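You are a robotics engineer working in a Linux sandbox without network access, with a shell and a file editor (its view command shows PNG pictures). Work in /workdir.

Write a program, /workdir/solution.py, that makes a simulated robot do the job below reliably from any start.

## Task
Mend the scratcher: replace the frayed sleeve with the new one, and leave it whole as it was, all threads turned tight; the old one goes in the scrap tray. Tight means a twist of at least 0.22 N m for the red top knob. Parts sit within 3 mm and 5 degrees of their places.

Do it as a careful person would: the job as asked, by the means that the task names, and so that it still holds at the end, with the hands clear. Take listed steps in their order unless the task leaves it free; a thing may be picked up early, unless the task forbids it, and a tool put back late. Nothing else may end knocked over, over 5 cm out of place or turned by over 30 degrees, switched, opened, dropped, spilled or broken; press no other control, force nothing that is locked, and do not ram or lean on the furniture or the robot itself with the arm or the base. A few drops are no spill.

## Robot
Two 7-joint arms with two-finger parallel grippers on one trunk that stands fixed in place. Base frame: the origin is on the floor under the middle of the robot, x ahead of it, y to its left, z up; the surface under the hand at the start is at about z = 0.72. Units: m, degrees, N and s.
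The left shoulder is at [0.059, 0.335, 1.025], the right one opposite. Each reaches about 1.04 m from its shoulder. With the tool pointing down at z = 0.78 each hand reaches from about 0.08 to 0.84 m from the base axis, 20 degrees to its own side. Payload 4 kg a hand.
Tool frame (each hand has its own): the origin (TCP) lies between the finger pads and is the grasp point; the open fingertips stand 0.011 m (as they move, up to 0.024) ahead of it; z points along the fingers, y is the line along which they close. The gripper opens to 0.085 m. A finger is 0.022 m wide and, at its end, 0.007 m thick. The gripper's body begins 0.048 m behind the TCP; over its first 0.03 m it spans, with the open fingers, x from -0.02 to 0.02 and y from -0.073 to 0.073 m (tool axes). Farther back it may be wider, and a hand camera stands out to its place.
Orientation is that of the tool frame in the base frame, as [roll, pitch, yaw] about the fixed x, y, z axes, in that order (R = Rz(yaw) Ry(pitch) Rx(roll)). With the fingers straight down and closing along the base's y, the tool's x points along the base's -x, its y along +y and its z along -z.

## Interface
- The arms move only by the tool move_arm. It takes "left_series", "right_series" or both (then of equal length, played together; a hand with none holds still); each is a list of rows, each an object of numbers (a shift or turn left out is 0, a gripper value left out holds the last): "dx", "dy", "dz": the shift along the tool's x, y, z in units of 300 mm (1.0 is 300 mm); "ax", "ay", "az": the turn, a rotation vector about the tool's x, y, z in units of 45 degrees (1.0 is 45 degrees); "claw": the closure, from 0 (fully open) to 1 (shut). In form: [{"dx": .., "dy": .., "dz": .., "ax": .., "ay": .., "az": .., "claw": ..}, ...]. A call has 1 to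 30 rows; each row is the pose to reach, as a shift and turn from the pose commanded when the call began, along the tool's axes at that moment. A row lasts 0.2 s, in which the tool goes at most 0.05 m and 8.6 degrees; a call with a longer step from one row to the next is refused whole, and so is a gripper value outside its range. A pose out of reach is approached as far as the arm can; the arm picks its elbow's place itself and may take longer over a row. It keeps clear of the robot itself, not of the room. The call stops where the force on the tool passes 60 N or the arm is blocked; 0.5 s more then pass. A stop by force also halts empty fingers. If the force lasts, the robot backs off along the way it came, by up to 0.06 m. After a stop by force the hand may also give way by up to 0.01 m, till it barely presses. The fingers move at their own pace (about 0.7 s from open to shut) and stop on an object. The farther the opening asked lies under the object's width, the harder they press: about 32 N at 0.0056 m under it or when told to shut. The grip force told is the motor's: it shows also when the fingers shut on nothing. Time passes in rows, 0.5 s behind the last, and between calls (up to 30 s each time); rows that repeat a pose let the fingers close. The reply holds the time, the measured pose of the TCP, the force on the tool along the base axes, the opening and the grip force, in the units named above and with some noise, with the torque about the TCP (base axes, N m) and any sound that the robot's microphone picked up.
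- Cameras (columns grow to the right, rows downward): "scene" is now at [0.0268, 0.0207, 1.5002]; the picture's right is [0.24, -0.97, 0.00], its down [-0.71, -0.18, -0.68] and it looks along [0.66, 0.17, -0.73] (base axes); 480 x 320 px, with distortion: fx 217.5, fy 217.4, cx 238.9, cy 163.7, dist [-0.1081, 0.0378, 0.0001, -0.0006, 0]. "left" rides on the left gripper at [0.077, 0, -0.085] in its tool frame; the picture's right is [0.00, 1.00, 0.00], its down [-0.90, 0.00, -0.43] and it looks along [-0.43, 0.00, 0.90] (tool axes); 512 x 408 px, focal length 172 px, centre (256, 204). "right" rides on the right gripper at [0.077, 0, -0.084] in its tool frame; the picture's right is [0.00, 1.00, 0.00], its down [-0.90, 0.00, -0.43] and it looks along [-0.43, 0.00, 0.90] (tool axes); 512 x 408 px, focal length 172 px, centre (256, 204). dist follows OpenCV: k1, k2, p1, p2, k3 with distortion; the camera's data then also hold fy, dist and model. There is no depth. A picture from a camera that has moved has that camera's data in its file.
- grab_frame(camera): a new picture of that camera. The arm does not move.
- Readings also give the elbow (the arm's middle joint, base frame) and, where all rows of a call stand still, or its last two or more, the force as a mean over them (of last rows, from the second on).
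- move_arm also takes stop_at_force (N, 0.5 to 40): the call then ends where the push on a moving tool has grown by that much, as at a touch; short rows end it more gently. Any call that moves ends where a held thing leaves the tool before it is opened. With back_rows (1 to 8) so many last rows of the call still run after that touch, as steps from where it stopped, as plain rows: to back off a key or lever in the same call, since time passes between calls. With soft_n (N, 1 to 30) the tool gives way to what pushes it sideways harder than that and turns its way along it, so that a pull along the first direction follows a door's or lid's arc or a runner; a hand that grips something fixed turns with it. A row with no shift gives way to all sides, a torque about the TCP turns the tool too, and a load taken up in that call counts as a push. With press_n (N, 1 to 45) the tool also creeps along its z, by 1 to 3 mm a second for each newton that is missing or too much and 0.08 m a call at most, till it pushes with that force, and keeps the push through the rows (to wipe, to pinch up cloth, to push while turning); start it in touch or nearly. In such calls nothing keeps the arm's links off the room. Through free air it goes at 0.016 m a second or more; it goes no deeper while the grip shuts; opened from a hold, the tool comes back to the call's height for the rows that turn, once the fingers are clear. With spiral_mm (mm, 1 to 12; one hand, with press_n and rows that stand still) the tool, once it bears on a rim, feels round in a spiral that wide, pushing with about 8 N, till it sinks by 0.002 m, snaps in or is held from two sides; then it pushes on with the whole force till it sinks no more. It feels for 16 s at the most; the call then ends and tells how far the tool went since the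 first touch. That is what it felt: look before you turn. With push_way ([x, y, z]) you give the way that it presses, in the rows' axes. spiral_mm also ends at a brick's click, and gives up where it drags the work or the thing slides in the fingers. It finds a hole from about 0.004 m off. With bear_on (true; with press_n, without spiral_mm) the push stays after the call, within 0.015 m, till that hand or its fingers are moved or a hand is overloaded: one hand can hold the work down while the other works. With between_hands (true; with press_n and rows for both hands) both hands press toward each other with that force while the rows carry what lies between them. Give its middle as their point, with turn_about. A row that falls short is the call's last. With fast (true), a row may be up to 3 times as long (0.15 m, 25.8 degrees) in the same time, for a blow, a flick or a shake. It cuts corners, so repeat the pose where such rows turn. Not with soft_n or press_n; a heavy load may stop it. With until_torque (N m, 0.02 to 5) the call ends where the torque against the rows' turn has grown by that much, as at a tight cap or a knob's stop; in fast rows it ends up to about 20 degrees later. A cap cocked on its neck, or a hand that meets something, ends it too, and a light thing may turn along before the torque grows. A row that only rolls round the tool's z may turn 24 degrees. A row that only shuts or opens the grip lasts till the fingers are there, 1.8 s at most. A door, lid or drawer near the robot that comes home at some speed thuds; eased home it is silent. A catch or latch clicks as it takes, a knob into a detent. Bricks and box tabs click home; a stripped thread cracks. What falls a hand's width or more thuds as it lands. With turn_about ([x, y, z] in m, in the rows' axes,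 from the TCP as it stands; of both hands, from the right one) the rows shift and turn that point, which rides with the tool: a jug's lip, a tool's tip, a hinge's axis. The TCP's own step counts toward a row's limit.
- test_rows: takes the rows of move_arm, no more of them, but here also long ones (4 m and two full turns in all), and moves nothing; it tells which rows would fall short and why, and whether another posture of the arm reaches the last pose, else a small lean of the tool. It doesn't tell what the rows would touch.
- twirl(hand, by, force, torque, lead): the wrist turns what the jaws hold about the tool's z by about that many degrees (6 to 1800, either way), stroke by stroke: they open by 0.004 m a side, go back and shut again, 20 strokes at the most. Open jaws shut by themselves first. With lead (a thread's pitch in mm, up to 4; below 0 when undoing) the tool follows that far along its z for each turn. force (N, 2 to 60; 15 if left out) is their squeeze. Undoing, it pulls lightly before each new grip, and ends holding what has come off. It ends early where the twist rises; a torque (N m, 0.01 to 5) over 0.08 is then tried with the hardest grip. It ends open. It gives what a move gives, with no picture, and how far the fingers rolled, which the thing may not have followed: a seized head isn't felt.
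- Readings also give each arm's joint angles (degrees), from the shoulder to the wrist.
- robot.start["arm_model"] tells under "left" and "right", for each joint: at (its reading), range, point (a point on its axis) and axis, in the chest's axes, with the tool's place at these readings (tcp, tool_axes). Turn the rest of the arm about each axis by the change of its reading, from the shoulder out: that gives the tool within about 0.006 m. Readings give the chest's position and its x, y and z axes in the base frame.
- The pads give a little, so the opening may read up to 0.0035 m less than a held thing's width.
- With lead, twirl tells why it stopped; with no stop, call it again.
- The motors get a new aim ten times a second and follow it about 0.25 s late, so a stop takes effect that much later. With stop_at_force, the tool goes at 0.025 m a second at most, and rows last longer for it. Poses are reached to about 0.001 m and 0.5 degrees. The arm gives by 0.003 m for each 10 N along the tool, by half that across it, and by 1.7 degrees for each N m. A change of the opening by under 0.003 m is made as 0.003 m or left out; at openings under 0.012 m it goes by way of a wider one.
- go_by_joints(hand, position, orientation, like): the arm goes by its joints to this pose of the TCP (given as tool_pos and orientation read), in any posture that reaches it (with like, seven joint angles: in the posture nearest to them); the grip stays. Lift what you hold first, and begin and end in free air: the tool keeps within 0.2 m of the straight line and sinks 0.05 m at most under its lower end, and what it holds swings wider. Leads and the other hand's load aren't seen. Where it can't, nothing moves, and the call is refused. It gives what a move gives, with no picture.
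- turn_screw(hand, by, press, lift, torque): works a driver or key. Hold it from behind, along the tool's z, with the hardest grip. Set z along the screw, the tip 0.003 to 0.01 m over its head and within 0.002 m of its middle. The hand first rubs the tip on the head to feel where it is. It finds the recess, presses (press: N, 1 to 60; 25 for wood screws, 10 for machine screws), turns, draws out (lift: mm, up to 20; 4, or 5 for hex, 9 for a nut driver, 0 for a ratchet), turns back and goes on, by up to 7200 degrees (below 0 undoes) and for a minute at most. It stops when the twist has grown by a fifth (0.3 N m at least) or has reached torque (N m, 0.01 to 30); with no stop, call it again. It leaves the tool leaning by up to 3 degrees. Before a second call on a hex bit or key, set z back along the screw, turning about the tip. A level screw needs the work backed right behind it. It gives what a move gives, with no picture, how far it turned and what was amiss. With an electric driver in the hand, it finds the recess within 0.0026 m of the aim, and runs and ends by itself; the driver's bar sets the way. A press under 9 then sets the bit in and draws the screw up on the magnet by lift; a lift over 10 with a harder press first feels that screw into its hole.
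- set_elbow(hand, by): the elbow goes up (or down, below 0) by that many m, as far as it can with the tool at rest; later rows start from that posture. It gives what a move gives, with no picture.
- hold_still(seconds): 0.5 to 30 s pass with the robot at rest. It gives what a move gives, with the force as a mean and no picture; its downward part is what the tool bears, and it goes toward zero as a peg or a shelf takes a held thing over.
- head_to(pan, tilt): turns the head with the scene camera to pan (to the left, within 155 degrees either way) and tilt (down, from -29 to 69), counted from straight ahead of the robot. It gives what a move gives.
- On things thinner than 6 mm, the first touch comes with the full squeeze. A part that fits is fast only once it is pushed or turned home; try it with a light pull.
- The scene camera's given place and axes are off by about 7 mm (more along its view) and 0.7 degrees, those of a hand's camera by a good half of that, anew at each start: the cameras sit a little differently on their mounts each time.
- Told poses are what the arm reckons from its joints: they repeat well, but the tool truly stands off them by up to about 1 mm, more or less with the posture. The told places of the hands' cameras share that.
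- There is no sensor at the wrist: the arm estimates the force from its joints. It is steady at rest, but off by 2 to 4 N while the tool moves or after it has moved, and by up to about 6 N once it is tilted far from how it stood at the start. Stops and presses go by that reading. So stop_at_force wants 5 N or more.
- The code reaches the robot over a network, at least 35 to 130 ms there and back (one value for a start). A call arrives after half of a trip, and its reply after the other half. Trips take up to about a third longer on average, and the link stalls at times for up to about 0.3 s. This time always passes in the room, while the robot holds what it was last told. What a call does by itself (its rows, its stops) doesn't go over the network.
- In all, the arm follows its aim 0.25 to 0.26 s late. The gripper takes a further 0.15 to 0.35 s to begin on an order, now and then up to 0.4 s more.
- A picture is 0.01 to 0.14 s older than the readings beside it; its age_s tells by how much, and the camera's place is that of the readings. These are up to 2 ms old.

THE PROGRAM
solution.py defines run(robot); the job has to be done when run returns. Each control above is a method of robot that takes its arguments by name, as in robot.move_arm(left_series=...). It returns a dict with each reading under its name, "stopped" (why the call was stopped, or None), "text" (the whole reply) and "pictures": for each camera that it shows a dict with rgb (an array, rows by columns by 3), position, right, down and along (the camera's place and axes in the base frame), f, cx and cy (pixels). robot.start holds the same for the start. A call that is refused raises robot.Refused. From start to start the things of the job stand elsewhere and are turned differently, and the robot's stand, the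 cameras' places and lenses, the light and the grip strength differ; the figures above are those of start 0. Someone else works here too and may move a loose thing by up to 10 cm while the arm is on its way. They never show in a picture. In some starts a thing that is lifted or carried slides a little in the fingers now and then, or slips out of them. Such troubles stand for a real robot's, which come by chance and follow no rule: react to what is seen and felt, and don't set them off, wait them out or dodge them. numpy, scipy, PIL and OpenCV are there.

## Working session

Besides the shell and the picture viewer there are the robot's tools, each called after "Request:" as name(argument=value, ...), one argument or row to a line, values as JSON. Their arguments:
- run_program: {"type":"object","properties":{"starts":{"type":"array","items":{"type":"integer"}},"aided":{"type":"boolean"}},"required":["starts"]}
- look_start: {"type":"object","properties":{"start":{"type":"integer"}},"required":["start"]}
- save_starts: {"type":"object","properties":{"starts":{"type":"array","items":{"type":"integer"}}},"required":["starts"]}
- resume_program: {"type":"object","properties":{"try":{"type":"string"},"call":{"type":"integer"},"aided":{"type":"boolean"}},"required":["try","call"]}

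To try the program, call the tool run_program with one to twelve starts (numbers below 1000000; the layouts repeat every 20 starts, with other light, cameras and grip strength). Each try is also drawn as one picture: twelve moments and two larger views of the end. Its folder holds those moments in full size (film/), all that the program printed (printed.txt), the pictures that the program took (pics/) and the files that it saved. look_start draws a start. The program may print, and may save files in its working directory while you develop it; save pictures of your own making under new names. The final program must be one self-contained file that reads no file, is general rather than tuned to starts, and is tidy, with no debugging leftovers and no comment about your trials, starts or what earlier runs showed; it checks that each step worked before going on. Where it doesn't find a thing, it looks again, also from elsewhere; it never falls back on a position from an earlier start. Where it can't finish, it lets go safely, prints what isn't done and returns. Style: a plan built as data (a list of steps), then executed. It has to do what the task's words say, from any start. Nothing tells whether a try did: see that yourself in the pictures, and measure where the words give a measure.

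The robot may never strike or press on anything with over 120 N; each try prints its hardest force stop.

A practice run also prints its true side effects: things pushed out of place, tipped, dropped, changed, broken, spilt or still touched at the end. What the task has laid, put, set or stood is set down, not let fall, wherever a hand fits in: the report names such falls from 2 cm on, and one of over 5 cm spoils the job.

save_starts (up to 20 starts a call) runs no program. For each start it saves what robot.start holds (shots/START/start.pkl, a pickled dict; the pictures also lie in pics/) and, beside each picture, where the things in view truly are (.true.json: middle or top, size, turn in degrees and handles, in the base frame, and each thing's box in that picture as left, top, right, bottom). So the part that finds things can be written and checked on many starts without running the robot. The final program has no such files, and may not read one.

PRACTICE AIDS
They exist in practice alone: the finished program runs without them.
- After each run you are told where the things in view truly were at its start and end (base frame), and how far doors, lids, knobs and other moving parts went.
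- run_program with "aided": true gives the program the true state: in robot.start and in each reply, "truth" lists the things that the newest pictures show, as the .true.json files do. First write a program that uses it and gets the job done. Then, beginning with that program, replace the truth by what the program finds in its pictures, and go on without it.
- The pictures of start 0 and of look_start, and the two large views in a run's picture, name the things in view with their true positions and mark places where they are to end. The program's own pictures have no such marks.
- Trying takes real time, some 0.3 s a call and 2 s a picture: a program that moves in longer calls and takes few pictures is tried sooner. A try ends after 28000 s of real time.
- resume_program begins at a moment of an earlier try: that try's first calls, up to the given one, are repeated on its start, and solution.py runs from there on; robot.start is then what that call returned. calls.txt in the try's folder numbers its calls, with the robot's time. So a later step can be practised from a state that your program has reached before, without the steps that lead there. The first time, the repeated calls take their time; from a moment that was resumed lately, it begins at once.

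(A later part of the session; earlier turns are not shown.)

```bash
cd /workdir; ls; ls dev runs; cat dev/lib0.py; cat dev/quiet.sh; cat dev/mont.py; ls runs/014_start0
```

```text
dev
pics
runs
shots
solution.py
start0
dev:
e1.py
e10.py
e2.py
e3.py
e4.py
e5.py
e6.py
e7.py
e8.py
e9.py
lib0.py
line.py
mont.py
quiet.sh

runs:
002_start0
003_start0
004_start0
005_start0
006_start0
007_start0
008_start0
009_start0
010_start0
011_start0
012_start0
013_start0
014_start0
import numpy as np, cv2, pickle
from scipy.spatial.transform import Rotation as Rot

def down(yaw=0.0):
    return Rot.from_euler('z', yaw, degrees=True) * Rot.from_euler('y', 180, degrees=True)

class Bot:
    def __init__(s, robot):
        s.r = robot; s.last = dict(robot.start); s.n = 0
    def take(s, rep, show=False):
        s.last.update(rep)
        if show: print(rep['text'])
        return rep
    def pos(s, h): return np.array(s.last[h + '_tool_pos'], float)
    def rot(s, h): return Rot.from_euler('xyz', s.last[h + '_orientation'], degrees=True)
    def rows(s, h, p, R, step=0.04, turn=8.0, claw=None, n=None):
        p0, R0 = s.pos(h), s.rot(h)
        d = R0.inv().apply(np.array(p) - p0); a = (R0.inv() * R).as_rotvec(degrees=True)
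        n = n or int(max(1, np.ceil(np.linalg.norm(d) / step), np.ceil(np.linalg.norm(a) / turn)))
        out = []
        for i in range(1, n + 1):
            t = i / n
            row = dict(zip(('dx', 'dy', 'dz', 'ax', 'ay', 'az'), map(float, list(d * t / 0.3) + list(a * t / 45))))
            if claw is not None: row['claw'] = claw
            out.append(row)
        return out
    def go(s, h, p, R=None, show=False, step=0.04, turn=8.0, claw=None, **kw):
        R = s.rot(h) if R is None else R
        while True:
            rows = s.rows(h, p, R, step, turn, claw)
            rep = s.take(s.r.move_arm(**{h + '_series': rows[:30]}, **kw), show)
            if len(rows) <= 30 or rep['stopped']: break
        print('go', h, np.round(p, 4), '->', rep[h + '_tool_pos'], rep[h + '_orientation'], 'F', rep[h + '_contact_force'], 'T', rep[h+'_ft_torque'], 'w', rep[h + '_grip_width'], rep[h+'_grasp_force'], rep['stopped'], 't', rep['time'])
        return rep
    def grip(s, h, w, show=False):
        rep = s.take(s.r.move_arm(**{h + '_series': [{'claw': float(np.clip(1 - w / 0.085, 0, 1))}]}), show)
        print('grip', h, w, '->', rep[h + '_tool_pos'], 'F', rep[h + '_contact_force'], 'T', rep[h+'_ft_torque'], 'w', rep[h + '_grip_width'], rep[h+'_grasp_force'], rep['stopped'])
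        return rep
    def snap(s, cam, name):
        rep = s.take(s.r.grab_frame(camera=cam))
        p = rep['pictures'][cam]
        cv2.imwrite(name + '.png', p['rgb'][..., ::-1])
        pickle.dump({k: v for k, v in rep.items()}, open(name + '.pkl', 'wb'))
        return p
def truth(rep):
    return {t['name']: t for t in rep['truth']}

SH = {'left': np.array([0.06, 0.335]), 'right': np.array([0.06, -0.335])}
def ori(az, tilt, roll=180):
    return Rot.from_euler('ZYZ', [az, 180 - tilt, roll], degrees=True)
def azim(h, p):
    v = np.array(p[:2]) - SH[h]; d = np.linalg.norm(v)
    sw = np.interp(d, [0.36, 0.5, 0.6, 0.7, 0.8, 0.9], [85, 55, 45, 40, 35, 25])
    return np.degrees(np.arctan2(v[1], v[0])) + (-sw if h == 'left' else sw)
def brief(rep, h):
    extra = [l[:200] for l in rep['text'].split('\n') if not l.startswith(('right', 'left', 'chest', 'head', 'time'))]
    return f"t {rep['time']} p {rep[h+'_tool_pos']} o {rep[h+'_orientation']} F {rep[h+'_contact_force']} T {rep[h+'_ft_torque']} w {rep[h+'_grip_width']} g {rep[h+'_grasp_force']} J7 {rep[h+'_joint angles'][6]} {extra}"
def roll(b, h, deg, dz=0.0, step=24.0, **kw):
    n = int(np.ceil(abs(deg) / step))
    rows = [{'az': deg * i / n / 45, 'dz': dz * i / n / 0.3} for i in range(1, n + 1)]
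    rep = b.take(b.r.move_arm(**{h + '_series': rows}, **kw))
    print('roll', round(deg), brief(rep, h))
    return rep
def shift(b, h, d, step=0.03, **kw):
    v = b.rot(h).inv().apply(d); n = int(np.ceil(np.linalg.norm(d) / step))
    rows = [dict(zip(('dx', 'dy', 'dz'), map(float, v * i / n / 0.3))) for i in range(1, n + 1)]
    rep = b.take(b.r.move_arm(**{h + '_series': rows}, **kw))
    print('shift', np.round(d, 4), brief(rep, h))
    return rep
def tr(b, names, cam='scene', name='tmp'):
    b.snap(cam, name)
    for t in b.last['truth']:
        if any(n in t['name'] for n in names): print('     ', t['name'], t['centre'], t['yaw'], t['tilt'], t['foot_top_z'])
def tt(b, *names):
    for t in b.last.get('truth', []):
        if any(n in t['name'] for n in names): print('     ', t['name'], t['centre'], t['yaw'], t['tilt'], t['foot_top_z'])
def fine(b, h, p, R):
    b.go(h, p, R); return b.go(h, p, R)
def uv(az): return np.array([np.cos(np.radians(az)), np.sin(np.radians(az)), 0])
cat lib0.py $1 | sed "s/^    print('roll'/    0 and print('roll'/; s/^    print('shift'/    0 and print('shift'/; s/^        print('g/        0 and print('g/" > ../solution.py; date
import cv2,numpy as np,sys
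d=sys.argv[1]; cols=int(sys.argv[2]); sc=float(sys.argv[3]); names=sys.argv[4:]
ims=[]
for n in names:
    im=cv2.imread(f'{d}/{n}' if n.endswith('png') else f'{d}/{n}.png')
    c=np.zeros((408,512,3),np.uint8); h,w=min(408,im.shape[0]),min(512,im.shape[1]); c[:h,:w]=im[:h,:w]
    cv2.putText(c,n,(5,18),0,0.6,(0,255,255),2); ims.append(c)
while len(ims)%cols: ims.append(ims[0]*0)
m=np.vstack([np.hstack(ims[i:i+cols]) for i in range(0,len(ims),cols)])
cv2.imwrite('/workdir/pics/a.png',cv2.resize(m,None,fx=sc,fy=sc,interpolation=cv2.INTER_CUBIC if sc>1 else cv2.INTER_AREA))
calls.txt
film
film.png
k123_-30.pkl
k123_-30.png
k123_30.pkl
k123_30.png
k149_-30.pkl
k149_-30.png
k149_30.pkl
k149_30.png
k150_-15.pkl
k150_-15.png
k150_-30.pkl
k150_-30.png
k180_-30.pkl
k180_-30.png
k180_30.pkl
k180_30.png
k59_30.pkl
k59_30.png
pics
printed.txt
solution.py
```

View /workdir/start0/pics/000_scene.png

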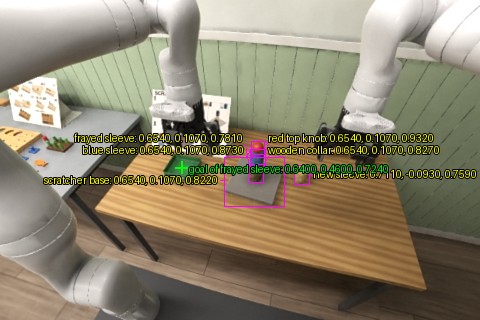

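```bash
cd /workdir; python3 - <<'E'
import cv2,numpy as np,pickle,glob
ims=[]
for f in sorted(glob.glob('runs/014_start0/k*.pkl')):
    r=pickle.load(open(f,'rb')); p=list(r['pictures'].values())[0]
    t=[t for t in r['truth'] if 'knob' in t['name']][0]
    print(f,t['centre'],t['tilt'],t['yaw'],np.round(p['position'],3),np.round(p['along'],2))
    c=np.array(t['centre'])-p['position']; u=p['cx']+p['f']*(c@p['right'])/(c@p['along']); v=p['cy']+p['f']*(c@p['down'])/(c@p['along'])
    im=cv2.getRectSubPix(p['rgb'][...,::-1].copy(),(100,100),(float(u),float(v)))
    im=cv2.resize(im,None,fx=3,fy=3,interpolation=cv2.INTER_CUBIC); cv2.putText(im,f.split('/')[-1][:-4]+' '+str(t['tilt']),(5,18),0,0.6,(0,255,255),2)
    ims.append(im)
cv2.imwrite('pics/a.png',np.vstack([np.hstack(ims[i:i+3]) for i in range(0,9,3)]))
E
cat dev/e10.py
```

```text
runs/014_start0/k123_-30.pkl [0.469, 0.228, 0.742] 123 -175.0 [0.487 0.205 0.916] [ 0.05 -0.07 -1.  ]
runs/014_start0/k123_30.pkl [0.472, 0.218, 0.742] 123 -168.0 [0.525 0.156 0.888] [-0.28  0.33 -0.9 ]
runs/014_start0/k149_-30.pkl [0.468, 0.223, 0.74] 149 179.0 [0.486 0.202 0.914] [ 0.05 -0.06 -1.  ]
runs/014_start0/k149_30.pkl [0.472, 0.217, 0.74] 149 -180.0 [0.523 0.155 0.888] [-0.28  0.33 -0.9 ]
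runs/014_start0/k150_-15.pkl [0.479, 0.212, 0.74] 150 180.0 [0.514 0.169 0.905] [-0.12  0.13 -0.98]
runs/014_start0/k150_-30.pkl [0.464, 0.226, 0.74] 150 180.0 [0.482 0.205 0.914] [ 0.04 -0.06 -1.  ]
runs/014_start0/k180_-30.pkl [0.467, 0.226, 0.74] 180 175.0 [0.483 0.206 0.915] [ 0.05 -0.06 -1.  ]
runs/014_start0/k180_30.pkl [0.445, 0.246, 0.74] 180 176.0 [0.494 0.186 0.888] [-0.28  0.33 -0.9 ]
runs/014_start0/k59_30.pkl [0.471, 0.219, 0.745] 59 -110.0 [0.524 0.157 0.886] [-0.28  0.33 -0.9 ]
def line(b, tag, name='red top knob', h='left'):
    T = truth(b.last); k = T[name]; r = b.last
    print(tag, r['time'], r[h+'_tool_pos'], 'w', r[h+'_grip_width'], 'k', k['centre'], k['yaw'], k['tilt'], k['foot_top_z'], (r['stopped'] or '')[:60])
    return np.array(k['centre'])
def run(robot):
    b = Bot(robot); h = 'left'; Z = np.array([0, 0, 1.0])
    s = np.array([0.47, 0.22, 0])
    for p in [[0.60, 0.16, 0.96], [0.59, 0.17, 0.80]]: b.go(h, p)
    az = -50; u = uv(az); tilt = 0; first = True
    for step in [60, 30, 30, 30, 30, -15, -30, -30, -30, -30]:
        a, e = (0, step) if step > 0 else (-step, 0)
        if not first:
            k = line(b, ' rest'); t = np.radians(truth(b.last)['red top knob']['tilt'])
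            c = k - 0.0045 * (np.cos(t) * Z - np.sin(t) * u)
            b.go(h, c + Z * 0.06, ori(az, a), claw=0.1); b.snap(h, f'k{truth(b.last)["red top knob"]["tilt"]}_{step}')
            b.go(h, c + Z * 0.004, ori(az, a)); b.grip(h, 0.04)
            shift(b, h, Z * 0.02)
        first = False
        b.go(h, s + Z * 0.77, ori(az, e)); b.go(h, s + Z * 0.753, ori(az, e))
        shift(b, h, -Z * 0.02, step=0.003, stop_at_force=6); line(b, f'set {step}')
        b.grip(h, 0.075); b.take(robot.hold_still(seconds=1)); shift(b, h, Z * 0.05)
    line(b, ' rest')
```

View /workdir/pics/a.png

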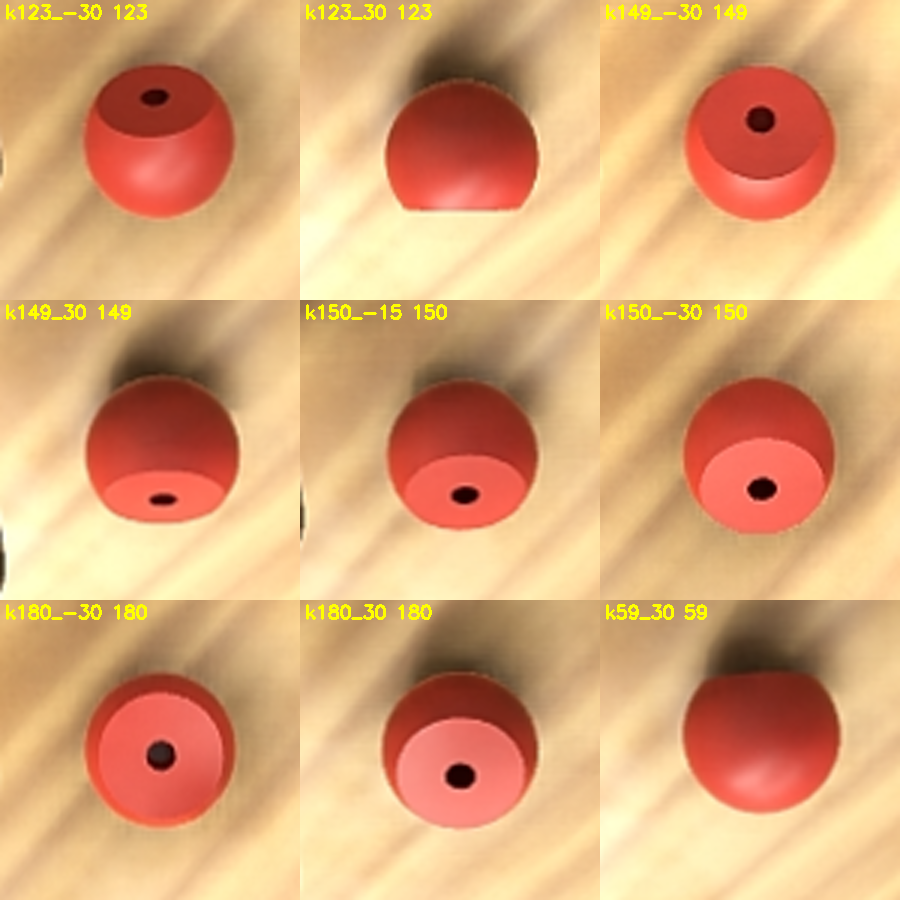

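```bash
cd /workdir; ls runs/008_start0/*.png | xargs -n1 basename | tr '\n' ' '; python3 dev/mont.py runs/008_start0 3 1 blue_far blue_pre blue_up collar_pre collar_up frayed_pre frayed_at post0 post1
```

```text
blue_at.png blue_far.png blue_pre.png blue_set.png blue_set2.png blue_up.png collar_at.png collar_far.png collar_pre.png collar_set.png collar_set2.png collar_up.png film.png frayed_at.png frayed_far.png frayed_pre.png frayed_set.png frayed_set2.png frayed_up.png post0.png post1.png scene.png 
```

View /workdir/pics/a.png

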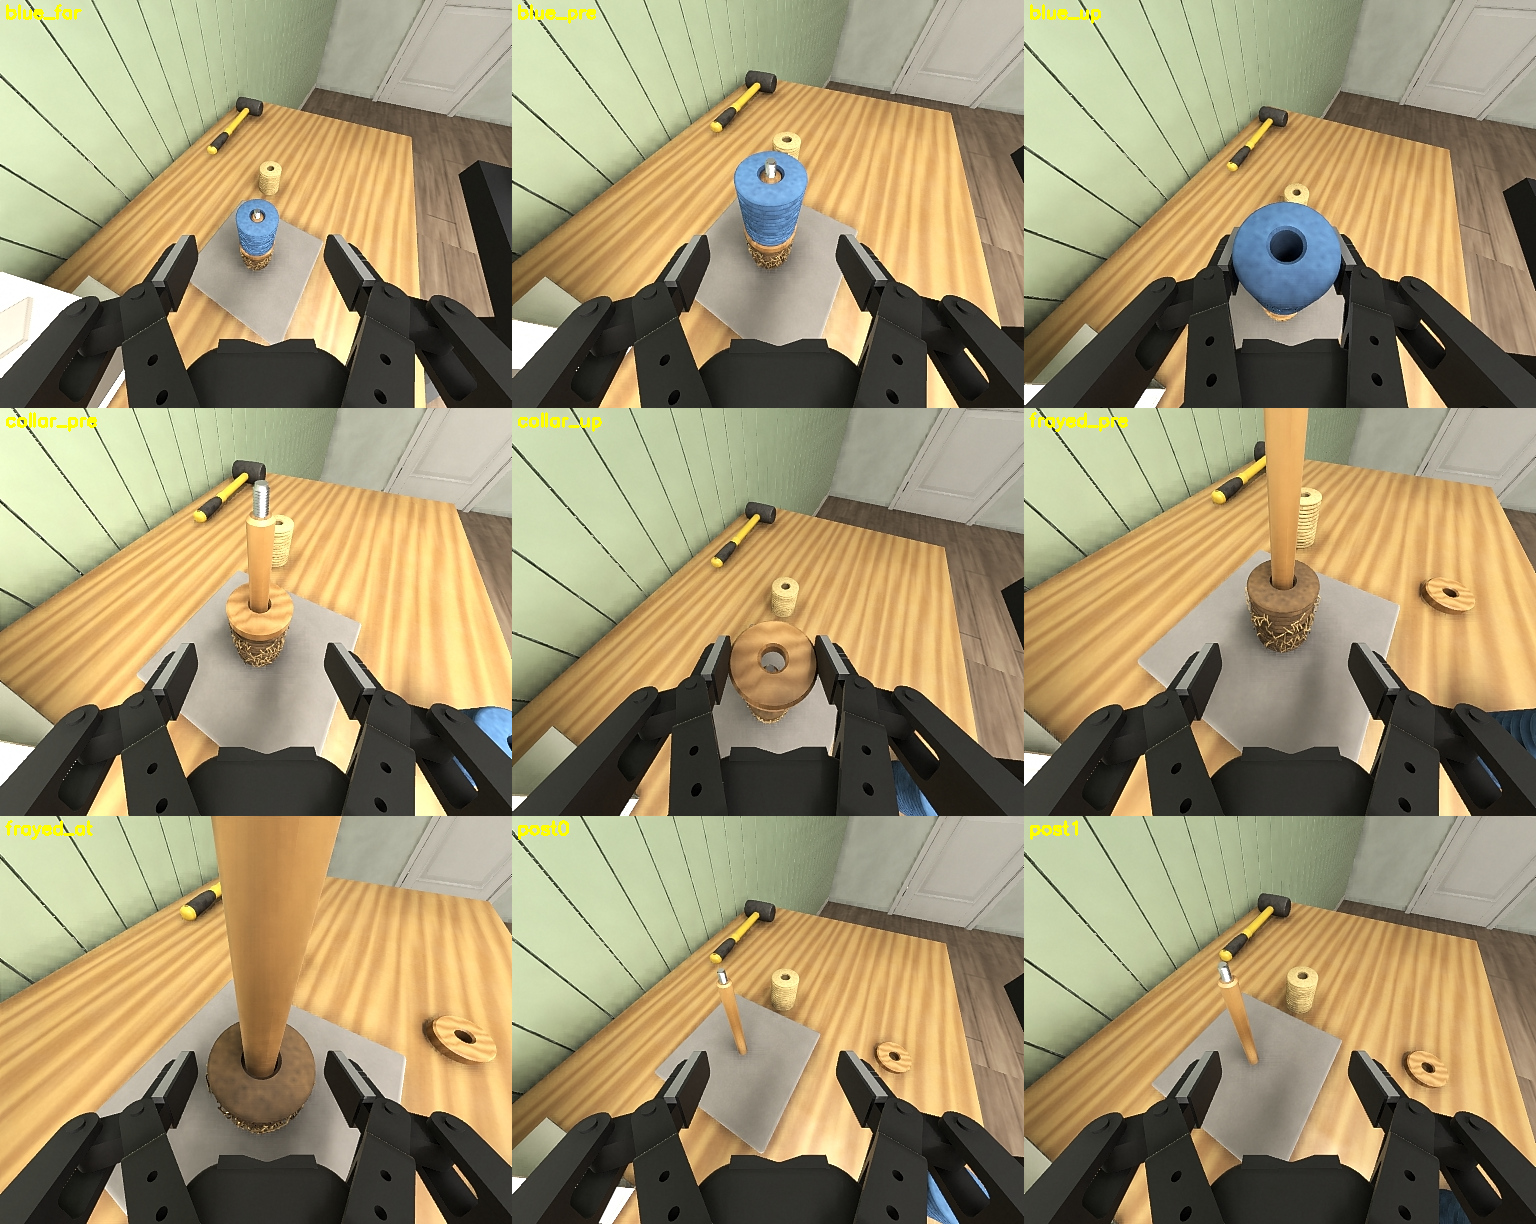

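```bash
cd /workdir; ls runs/008_start0/pics | head -6; head -c 600 runs/008_start0/calls.txt; python3 - <<'E'
import pickle,numpy as np,json,glob
for s in range(20):
    T={}
    for f in glob.glob(f'shots/{s}/pics/*.true.json'):
        j=json.load(open(f)); j=j if isinstance(j,list) else j.get('things',j)
        for t in j: T[t['name']]=t
    if s==0: print(T['scratcher base']); print(list(T))
    print(s,' '.join(f"{n.split()[-1][:5]} {t['centre'][0]:.2f},{t['centre'][1]:.2f},{t['yaw']:.0f}" for n,t in T.items() if any(k in n for k in('base','new','tray','leaf','mallet'))))
d=pickle.load(open('shots/0/start.pkl','rb'))
for h in ('left','right'):
    print(json.dumps(d['arm_model'][h])[:1500])
E
```

```text
094_left.json
094_left.png
096_left.json
096_left.png
100_left.json
100_left.png
1 2.2 s move_arm
2 4.4 s move_arm
3 6.0 s move_arm
4 6.8 s move_arm
5 8.6 s move_arm
6 14.1 s move_arm
7 15.3 s move_arm
8 20.6 s move_arm
9 21.4 s move_arm
10 23.4 s move_arm
11 28.7 s move_arm
12 29.9 s move_arm
13 35.2 s move_arm
14 36.1 s move_arm
15 37.9 s move_arm
16 43.2 s move_arm
17 44.4 s move_arm
18 49.7 s move_arm
19 50.5 s move_arm
20 52.5 s move_arm
21 57.8 s move_arm
22 59.0 s move_arm
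23 64.3 s move_arm
24 65.1 s move_arm
25 67.1 s move_arm
26 72.4 s move_arm
27 73.6 s move_arm
28 78.9 s move_arm
29 79.7 s move_arm
30 81.9 s move_arm
31 87.2 s move_arm
32 88.0 s move_arm
33 89.{'name': 'scratcher base', 'centre': [0.654, 0.107, 0.822], 'size': [0.22, 0.22, 0.204], 'yaw': -96.0, 'tilt': 0, 'foot_top_z': [0.72, 0.924], 'box': [180, 200, 254, 264]}
['scratcher base', 'new sleeve', 'wooden collar', 'blue sleeve', 'red top knob', 'frayed sleeve', 'claw scrap']
0 base 0.65,0.11,-96 sleev 0.71,-0.09,14
1 base 0.59,-0.15,-93 sleev 0.77,-0.34,-7
2 base 0.59,-0.04,-147 sleev 0.76,-0.55,-162
3 base 0.55,-0.10,-76 sleev 0.80,-0.13,134
4 base 0.54,-0.08,-69 sleev 0.68,-0.45,-54
5 base 0.65,-0.08,-145 sleev 0.52,-0.33,1
6 base 0.56,-0.11,-101 sleev 0.76,0.02,32
7 base 0.48,0.04,-50 sleev 0.72,-0.24,133
8 base 0.49,-0.05,-134 sleev 0.44,-0.29,-7
9 base 0.60,0.14,-55 sleev 0.63,-0.21,15
10 base 0.62,0.13,-110 sleev 0.69,-0.13,23
11 base 0.57,-0.00,-112 sleev 0.52,-0.27,-67
12 base 0.35,-0.13,-88 sleev 0.46,-0.38,128 leafl 0.72,0.23,-78
13 base 0.42,-0.06,-87 sleev 0.46,-0.34,-13 leafl 0.70,0.29,-83 tray 0.49,0.36,-90
14 base 0.52,0.07,-101 sleev 0.63,-0.20,-71
15 base 0.53,-0.21,-120 sleev 0.65,-0.49,70
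16 base 0.47,-0.08,-16 sleev 0.52,-0.54,-23 tray 0.54,0.26,-90
17 base 0.47,-0.04,-46 sleev 0.58,-0.30,83
18 base 0.60,-0.11,-27 sleev 0.71,-0.36,139
19 base 0.68,-0.06,-13 sleev 0.76,-0.27,109
{"at": [-9.04, 6.1, -27.86, 87.15, 2.93, 87.35, 161.24], "range": [[-175.0, 175.0], [-126.0, 126.0], [-175.0, 175.0], [2.0, 145.0], [-175.0, 175.0], [-117.0, 117.0], [-175.0, 175.0]], "point": [[0.06, 0.33, -0.1284], [0.0592, 0.3353, 0.0], [0.0802, 0.3451, 0.2092], [0.1003, 0.3426, 0.4187], [0.2953, 0.2694, 0.4098], [0.3954, 0.2351, 0.4051], [0.3958, 0.2351, 0.2376]], "axis": [[0.0, 0.0, -1.0], [-0.1571, 0.9876, 0.0], [0.1049, 0.0167, 0.9943], [0.32, 0.9461, -0.0497], [0.9456, -0.3222, -0.0443], [0.3225, 0.9466, 0.0014], [0.0023, 0.0007, -1.0]], "slides": [false, false, false, false, false, false, false], "tcp": [0.3961, 0.2352, 0.0956], "tool_axes": [[-1.0, 0.0011, -0.0023], [0.0011, 1.0, 0.0007], [0.0023, 0.0007, -1.0]]}
{"at": [4.39, 18.93, -34.27, 72.68, 10.5, 91.4, 143.04], "range": [[-175.0, 175.0], [-126.0, 126.0], [-175.0, 175.0], [2.0, 145.0], [-175.0, 175.0], [-117.0, 117.0], [-175.0, 175.0]], "point": [[0.06, -0.33, -0.1284], [0.0604, -0.3354, 0.0], [0.129, -0.3365, 0.199], [0.1932, -0.3263, 0.3992], [0.356, -0.1961, 0.4057], [0.4406, -0.1324, 0.4084], [0.4406, -0.132, 0.2409]], "axis": [[0.0, 0.0, 1.0], [-0.0765, 0.9971, 0.0], [-0.3235, -0.0248, -0.9459], [-0.5943, 0.7832, 0.1827], [-0.7992, -0.6005, -0.0257], [-0.6007, 0.7995, 0.0005], [-0.0007, -0.0012, 1.0]], "slides": [false, false, false, false, false, false, false], "tcp": [0.4407, -0.1319, 0.0989], "tool_axes": [[-1.0, 0.0006, -0.0007], [0.0006, 1.0, 0.0012], [0.0007, 0.0012, -1.0]]}
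```

```bash
cd /workdir; cat > dev/kin.py <<'E'
import pickle,numpy as np
from scipy.spatial.transform import Rotation as Rot
from scipy.optimize import least_squares
D=pickle.load(open('/workdir/shots/0/start.pkl','rb'))
def ori(az,tilt,roll=180): return Rot.from_euler('ZYZ',[az,180-tilt,roll],degrees=True)
def fk(h,q):
    m=D['arm_model'][h]; R=np.eye(3); t=np.zeros(3); pts=[]
    for i in range(7):
        p=np.array(m['point'][i]); pts.append(R@p+t+[0,0,1.0248])
        r=Rot.from_rotvec(np.array(m['axis'][i])*np.radians(q[i]-m['at'][i])).as_matrix()
        t=t+R@(p-r@p); R=R@r
    return R@np.array(m['tcp'])+t+[0,0,1.0248], R@np.array(m['tool_axes']).T, np.array(pts)
def ik(h,p,R,q0,w=0.0005):
    rg=np.array(D['arm_model'][h]['range'])
    def f(q):
        a,B,_=fk(h,q); return np.r_[(a-p)*100,Rot.from_matrix(B@R.as_matrix().T).as_rotvec()*30,(q-q0)*w]
    s=least_squares(f,np.clip(q0,rg[:,0]+1,rg[:,1]-1),bounds=(rg[:,0],rg[:,1])); return s.x,np.abs(s.fun[:6]).max()
E
python3 - <<'E'
import sys; sys.path.insert(0,'dev')
from kin import *
for s in range(20):
    d=pickle.load(open(f'shots/{s}/start.pkl','rb')); print(s,np.round(d['left_joint angles']),np.round(d['left_orientation'][2]),np.round(d['right_joint angles']),np.round(d['right_orientation'][2]))
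for h,sg in(('left',1),('right',-1)):
    for az in (-30,-45,-60):
        q,e=ik(h,np.array([0.45,0.42*sg,1.08]),ori(az*sg,25),np.array(D[h+'_joint angles'])*[0,1,0,1,0,1,1]); print(h,az,np.round(q),round(e,3),np.round(fk(h,q)[2][3],2))
    for az in (-30,-45,-60):
        q,e=ik(h,np.array([0.45,0.42*sg,1.08]),ori(az*sg,25),np.array(D[h+'_joint angles'])*[0,1,0,1,0,1,0]); print(h,az,np.round(q),round(e,3),np.round(fk(h,q)[2][3],2))
E
grep -n "joint angles" runs/008_start0/printed.txt | head -3; python3 -c "
import pickle
r=pickle.load(open('runs/008_start0/frayed_at.pkl','rb')); print(r.keys())"; cat dev/e5.py | head -40
```

```text
0 [ -9.   6. -28.  87.   3.  87. 161.] 180.0 [  4.  19. -34.  73.  10.  91. 143.] 180.0
1 [ 41.  13.   1.  68.  -0. 100. 140.] -180.0 [-48.  21. -90.  82.  21.  98. 142.] -180.0
2 [  3.  21. -38.  81.  13.  82. 140.] -180.0 [ 29.   4.  -3.  78.   0.  98. 148.] -180.0
3 [ 37.  10.  -2.  75.   0.  95. 142.] -180.0 [ -5.  13. -35.  75.   7.  94. 151.] -180.0
4 [ 34.  13.  -7.  68.   2.  99. 139.] -180.0 [-50.  23. -93.  85.  23.  96. 139.] -180.0
5 [ 25.   4.  -8.  77.   0.  99. 148.] 180.0 [-22.  13. -54.  75.  11.  98. 150.] 180.0
6 [ 37.  10.  -1.  78.   0.  92. 142.] -180.0 [-32.  18. -70.  86.  17.  87. 143.] -180.0
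7 [128. -31.  74.  89.  30.  99. 129.] -180.0 [ -8.  18. -46.  80.  13.  87. 143.] -180.0
8 [ 11.  20. -27.  72.   9.  91. 143.] -180.0 [-44.  21. -87.  81.  22.  98. 141.] -180.0
9 [ 72.  -4.  59.  81.   4. 102. 168.] 180.0 [ 39.  13.  -1.  70.   0.  97. 139.] 180.0
10 [-53.  22. -94.  88.  22.  93. 141.] -180.0 [ 13.  21. -26.  74.   9.  87. 142.] -180.0
11 [ -2.  18. -40.  80.  12.  86. 143.] -180.0 [-30.  18. -68.  82.  17.  91. 143.] 180.0
12 [ 28.  39. -12.  43.   7.  99. 144.] 180.0 [  28.   23.   67.   82.  -21.   89. -142.] -180.0
13 [ 15.  21. -23.  78.   8.  83. 142.] -180.0 [ 22.  -0.  -6.  81.   0.  99. 152.] -180.0
14 [ 20.  -1.  -8.  80.  -0. 100. 152.] -180.0 [ 36.   7.   0.  77.  -0.  95. 145.] 180.0
15 [ 27.  38. -12.  41.   7. 102. 145.] 180.0 [  34.   22.   70.   82.  -21.   90. -145.] 180.0
16 [ 18.  25. -27.  66.  11.  92. 138.] 180.0 [114. -24.  70.  82.  23. 105. 140.] -180.0
17 [ 30.   7.  -6.  79.   1.  94. 144.] -180.0 [-28.  12. -57.  81.  10.  92. 152.] -180.0
18 [ 15.  21. -24.  70.   8.  90. 142.] 180.0 [-21.  14. -52.  82.  11.  90. 149.] 180.0
19 [ 34.  10.  -4.  74.   1.  96. 142.] -180.0 [-20.  14. -52.  82.  11.  89. 149.] -180.0
left -30 [-14.   2.  16. 104. -25.  63.  69.] 0.0 [0.07 0.34 1.45]
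left -45 [-14.   6.  19. 100. -28.  72.  87.] 0.0 [0.1  0.35 1.44]
left -60 [-16.  11.  20.  94. -29.  80. 102.] 0.0 [0.14 0.36 1.44]
left -30 [-17.   2.  13. 104. -25.  63.  69.] 0.0 [0.07 0.34 1.45]
left -45 [-24.   6.   9.  99. -27.  71.  86.] 0.0 [0.1  0.35 1.44]
left -60 [-30.  11.   3.  94. -26.  78.  99.] 0.0 [0.12 0.37 1.44]
right -30 [-15.   2.  15. 104. -25.  63.  69.] 0.0 [ 0.07 -0.34  1.45]
right -45 [-16.   6.  18. 100. -28.  72.  87.] 0.0 [ 0.1  -0.35  1.44]
right -60 [-18.  11.  18.  94. -29.  80. 102.] 0.0 [ 0.13 -0.36  1.44]
right -30 [-17.   2.  13. 104. -25.  63.  69.] 0.0 [ 0.07 -0.34  1.45]
right -45 [-24.   6.   9.  99. -27.  71.  86.] 0.0 [ 0.1  -0.35  1.44]
right -60 [-30.  11.   2.  94. -26.  78.  99.] 0.0 [ 0.12 -0.37  1.44]
dict_keys(['stopped', 'text', 'taken', 'truth', 'pictures'])
def kn(b, h='left'):
    for t in b.last.get('truth', []):
        if 'knob' in t['name']: print('      knob', t['centre'], t['yaw'], t['tilt'], 'rel', np.round(np.array(t['centre']) - b.pos(h), 4))
def run(robot):
    b = Bot(robot); h = 'left'
    P = [[0.61, 0.15, 0.96], [0.59, 0.17, 0.96],[0.59, 0.17, 0.92], [0.59, 0.17, 0.88], [0.59, 0.17, 0.84], [0.59, 0.17, 0.80], [0.55, 0.22, 0.80], [0.53,0.26,0.77], [0.45, 0.28, 0.77], [0.45, 0.18, 0.77], [0.45, 0.28, 0.77], [0.5, 0.3, 0.80], [0.45, 0.28, 0.86], [0.5, 0.3, 0.96]]
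    for p in P:
        r = b.go(h, p, step=0.02); kn(b)
        if r['stopped']:
            for i in range(3): b.take(robot.hold_still(seconds=0.5)); kn(b)
            break
```

```bash
cd /workdir; python3 - <<'E'
import pickle,numpy as np,cv2
ims=[]
for s in range(20):
    p=pickle.load(open(f'shots/{s}/start.pkl','rb'))['pictures']['scene']
    X,Y=np.meshgrid(np.arange(1.15,0.1,-0.005),np.arange(0.8,-0.85,-0.005),indexing='ij')
    c=(np.dstack([X,Y,X*0+0.72])-p['position'])@np.array([p['right'],p['down'],p['along']]).T
    x,y=c[...,0]/c[...,2],c[...,1]/c[...,2]; r=x*x+y*y; k=1+p['dist'][0]*r+p['dist'][1]*r*r
    im=cv2.remap(p['rgb'],(p['cx']+p['f']*x*k).astype('f4'),(p['cy']+p['fy']*y*k).astype('f4'),1)[...,::-1].copy()
    cv2.putText(im,str(s),(5,18),0,0.6,(0,255,255),2); ims.append(im)
print(p.keys())
cv2.imwrite('pics/a.png',np.vstack([np.hstack(ims[i:i+4]) for i in range(0,20,4)]))
E
```

```text
dict_keys(['position', 'right', 'down', 'along', 'f', 'cx', 'cy', 'fy', 'dist', 'model', 'age_s', 'rgb'])
```

View /workdir/pics/a.png

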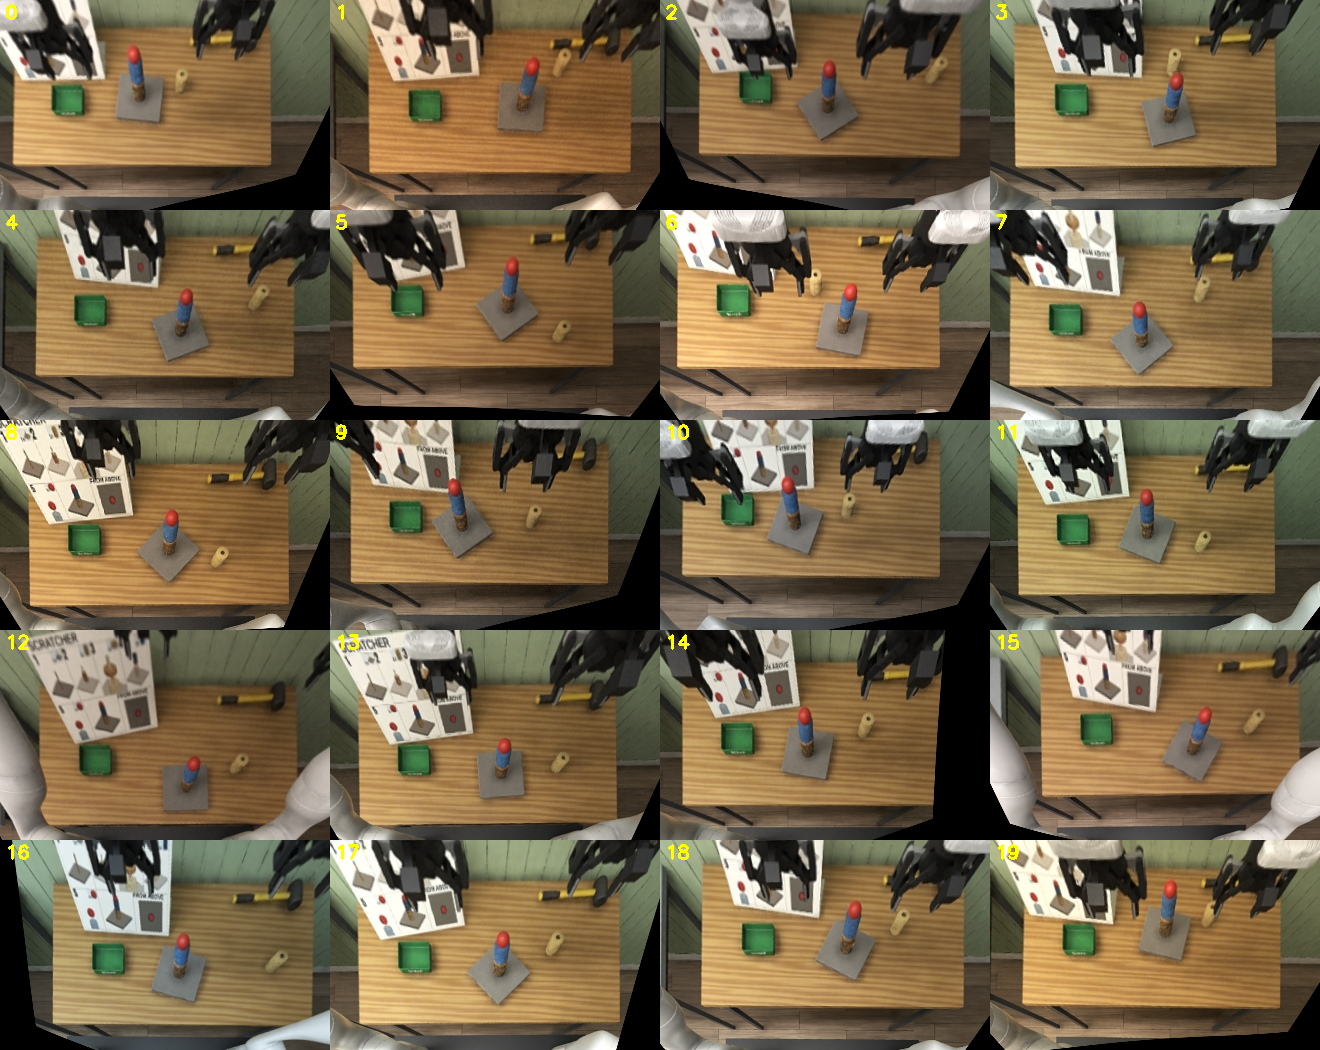

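```bash
cd /workdir; python3 - <<'E'
import cv2,numpy as np
def crop(f,x,y,s=130):
    im=cv2.imread(f)[max(0,y-s//2):y+s//2,x-s//2:x+s//2]; return cv2.resize(im,(390,390),interpolation=cv2.INTER_CUBIC)
r='runs/008_start0/'
L=[crop(r+'blue_up.png',263,258),crop(r+'collar_up.png',262,258),crop(r+'blue_pre.png',258,200),crop(r+'collar_set2.png',260,230),
crop(r+'blue_set2.png',260,230),crop(r+'post1.png',240,200),crop(r+'collar_set.png',260,255),crop(r+'frayed_set2.png',260,230),crop('runs/002_start0/new1.png',256,220),crop('runs/005_start0/lifted.png',258,250),crop(r+'post1.png',250,300),crop('runs/003_start0/top0.png',258,200)]
cv2.imwrite('pics/a.png',np.vstack([np.hstack(L[i:i+4]) for i in range(0,12,4)]))
E
```

```text
(no output)
```

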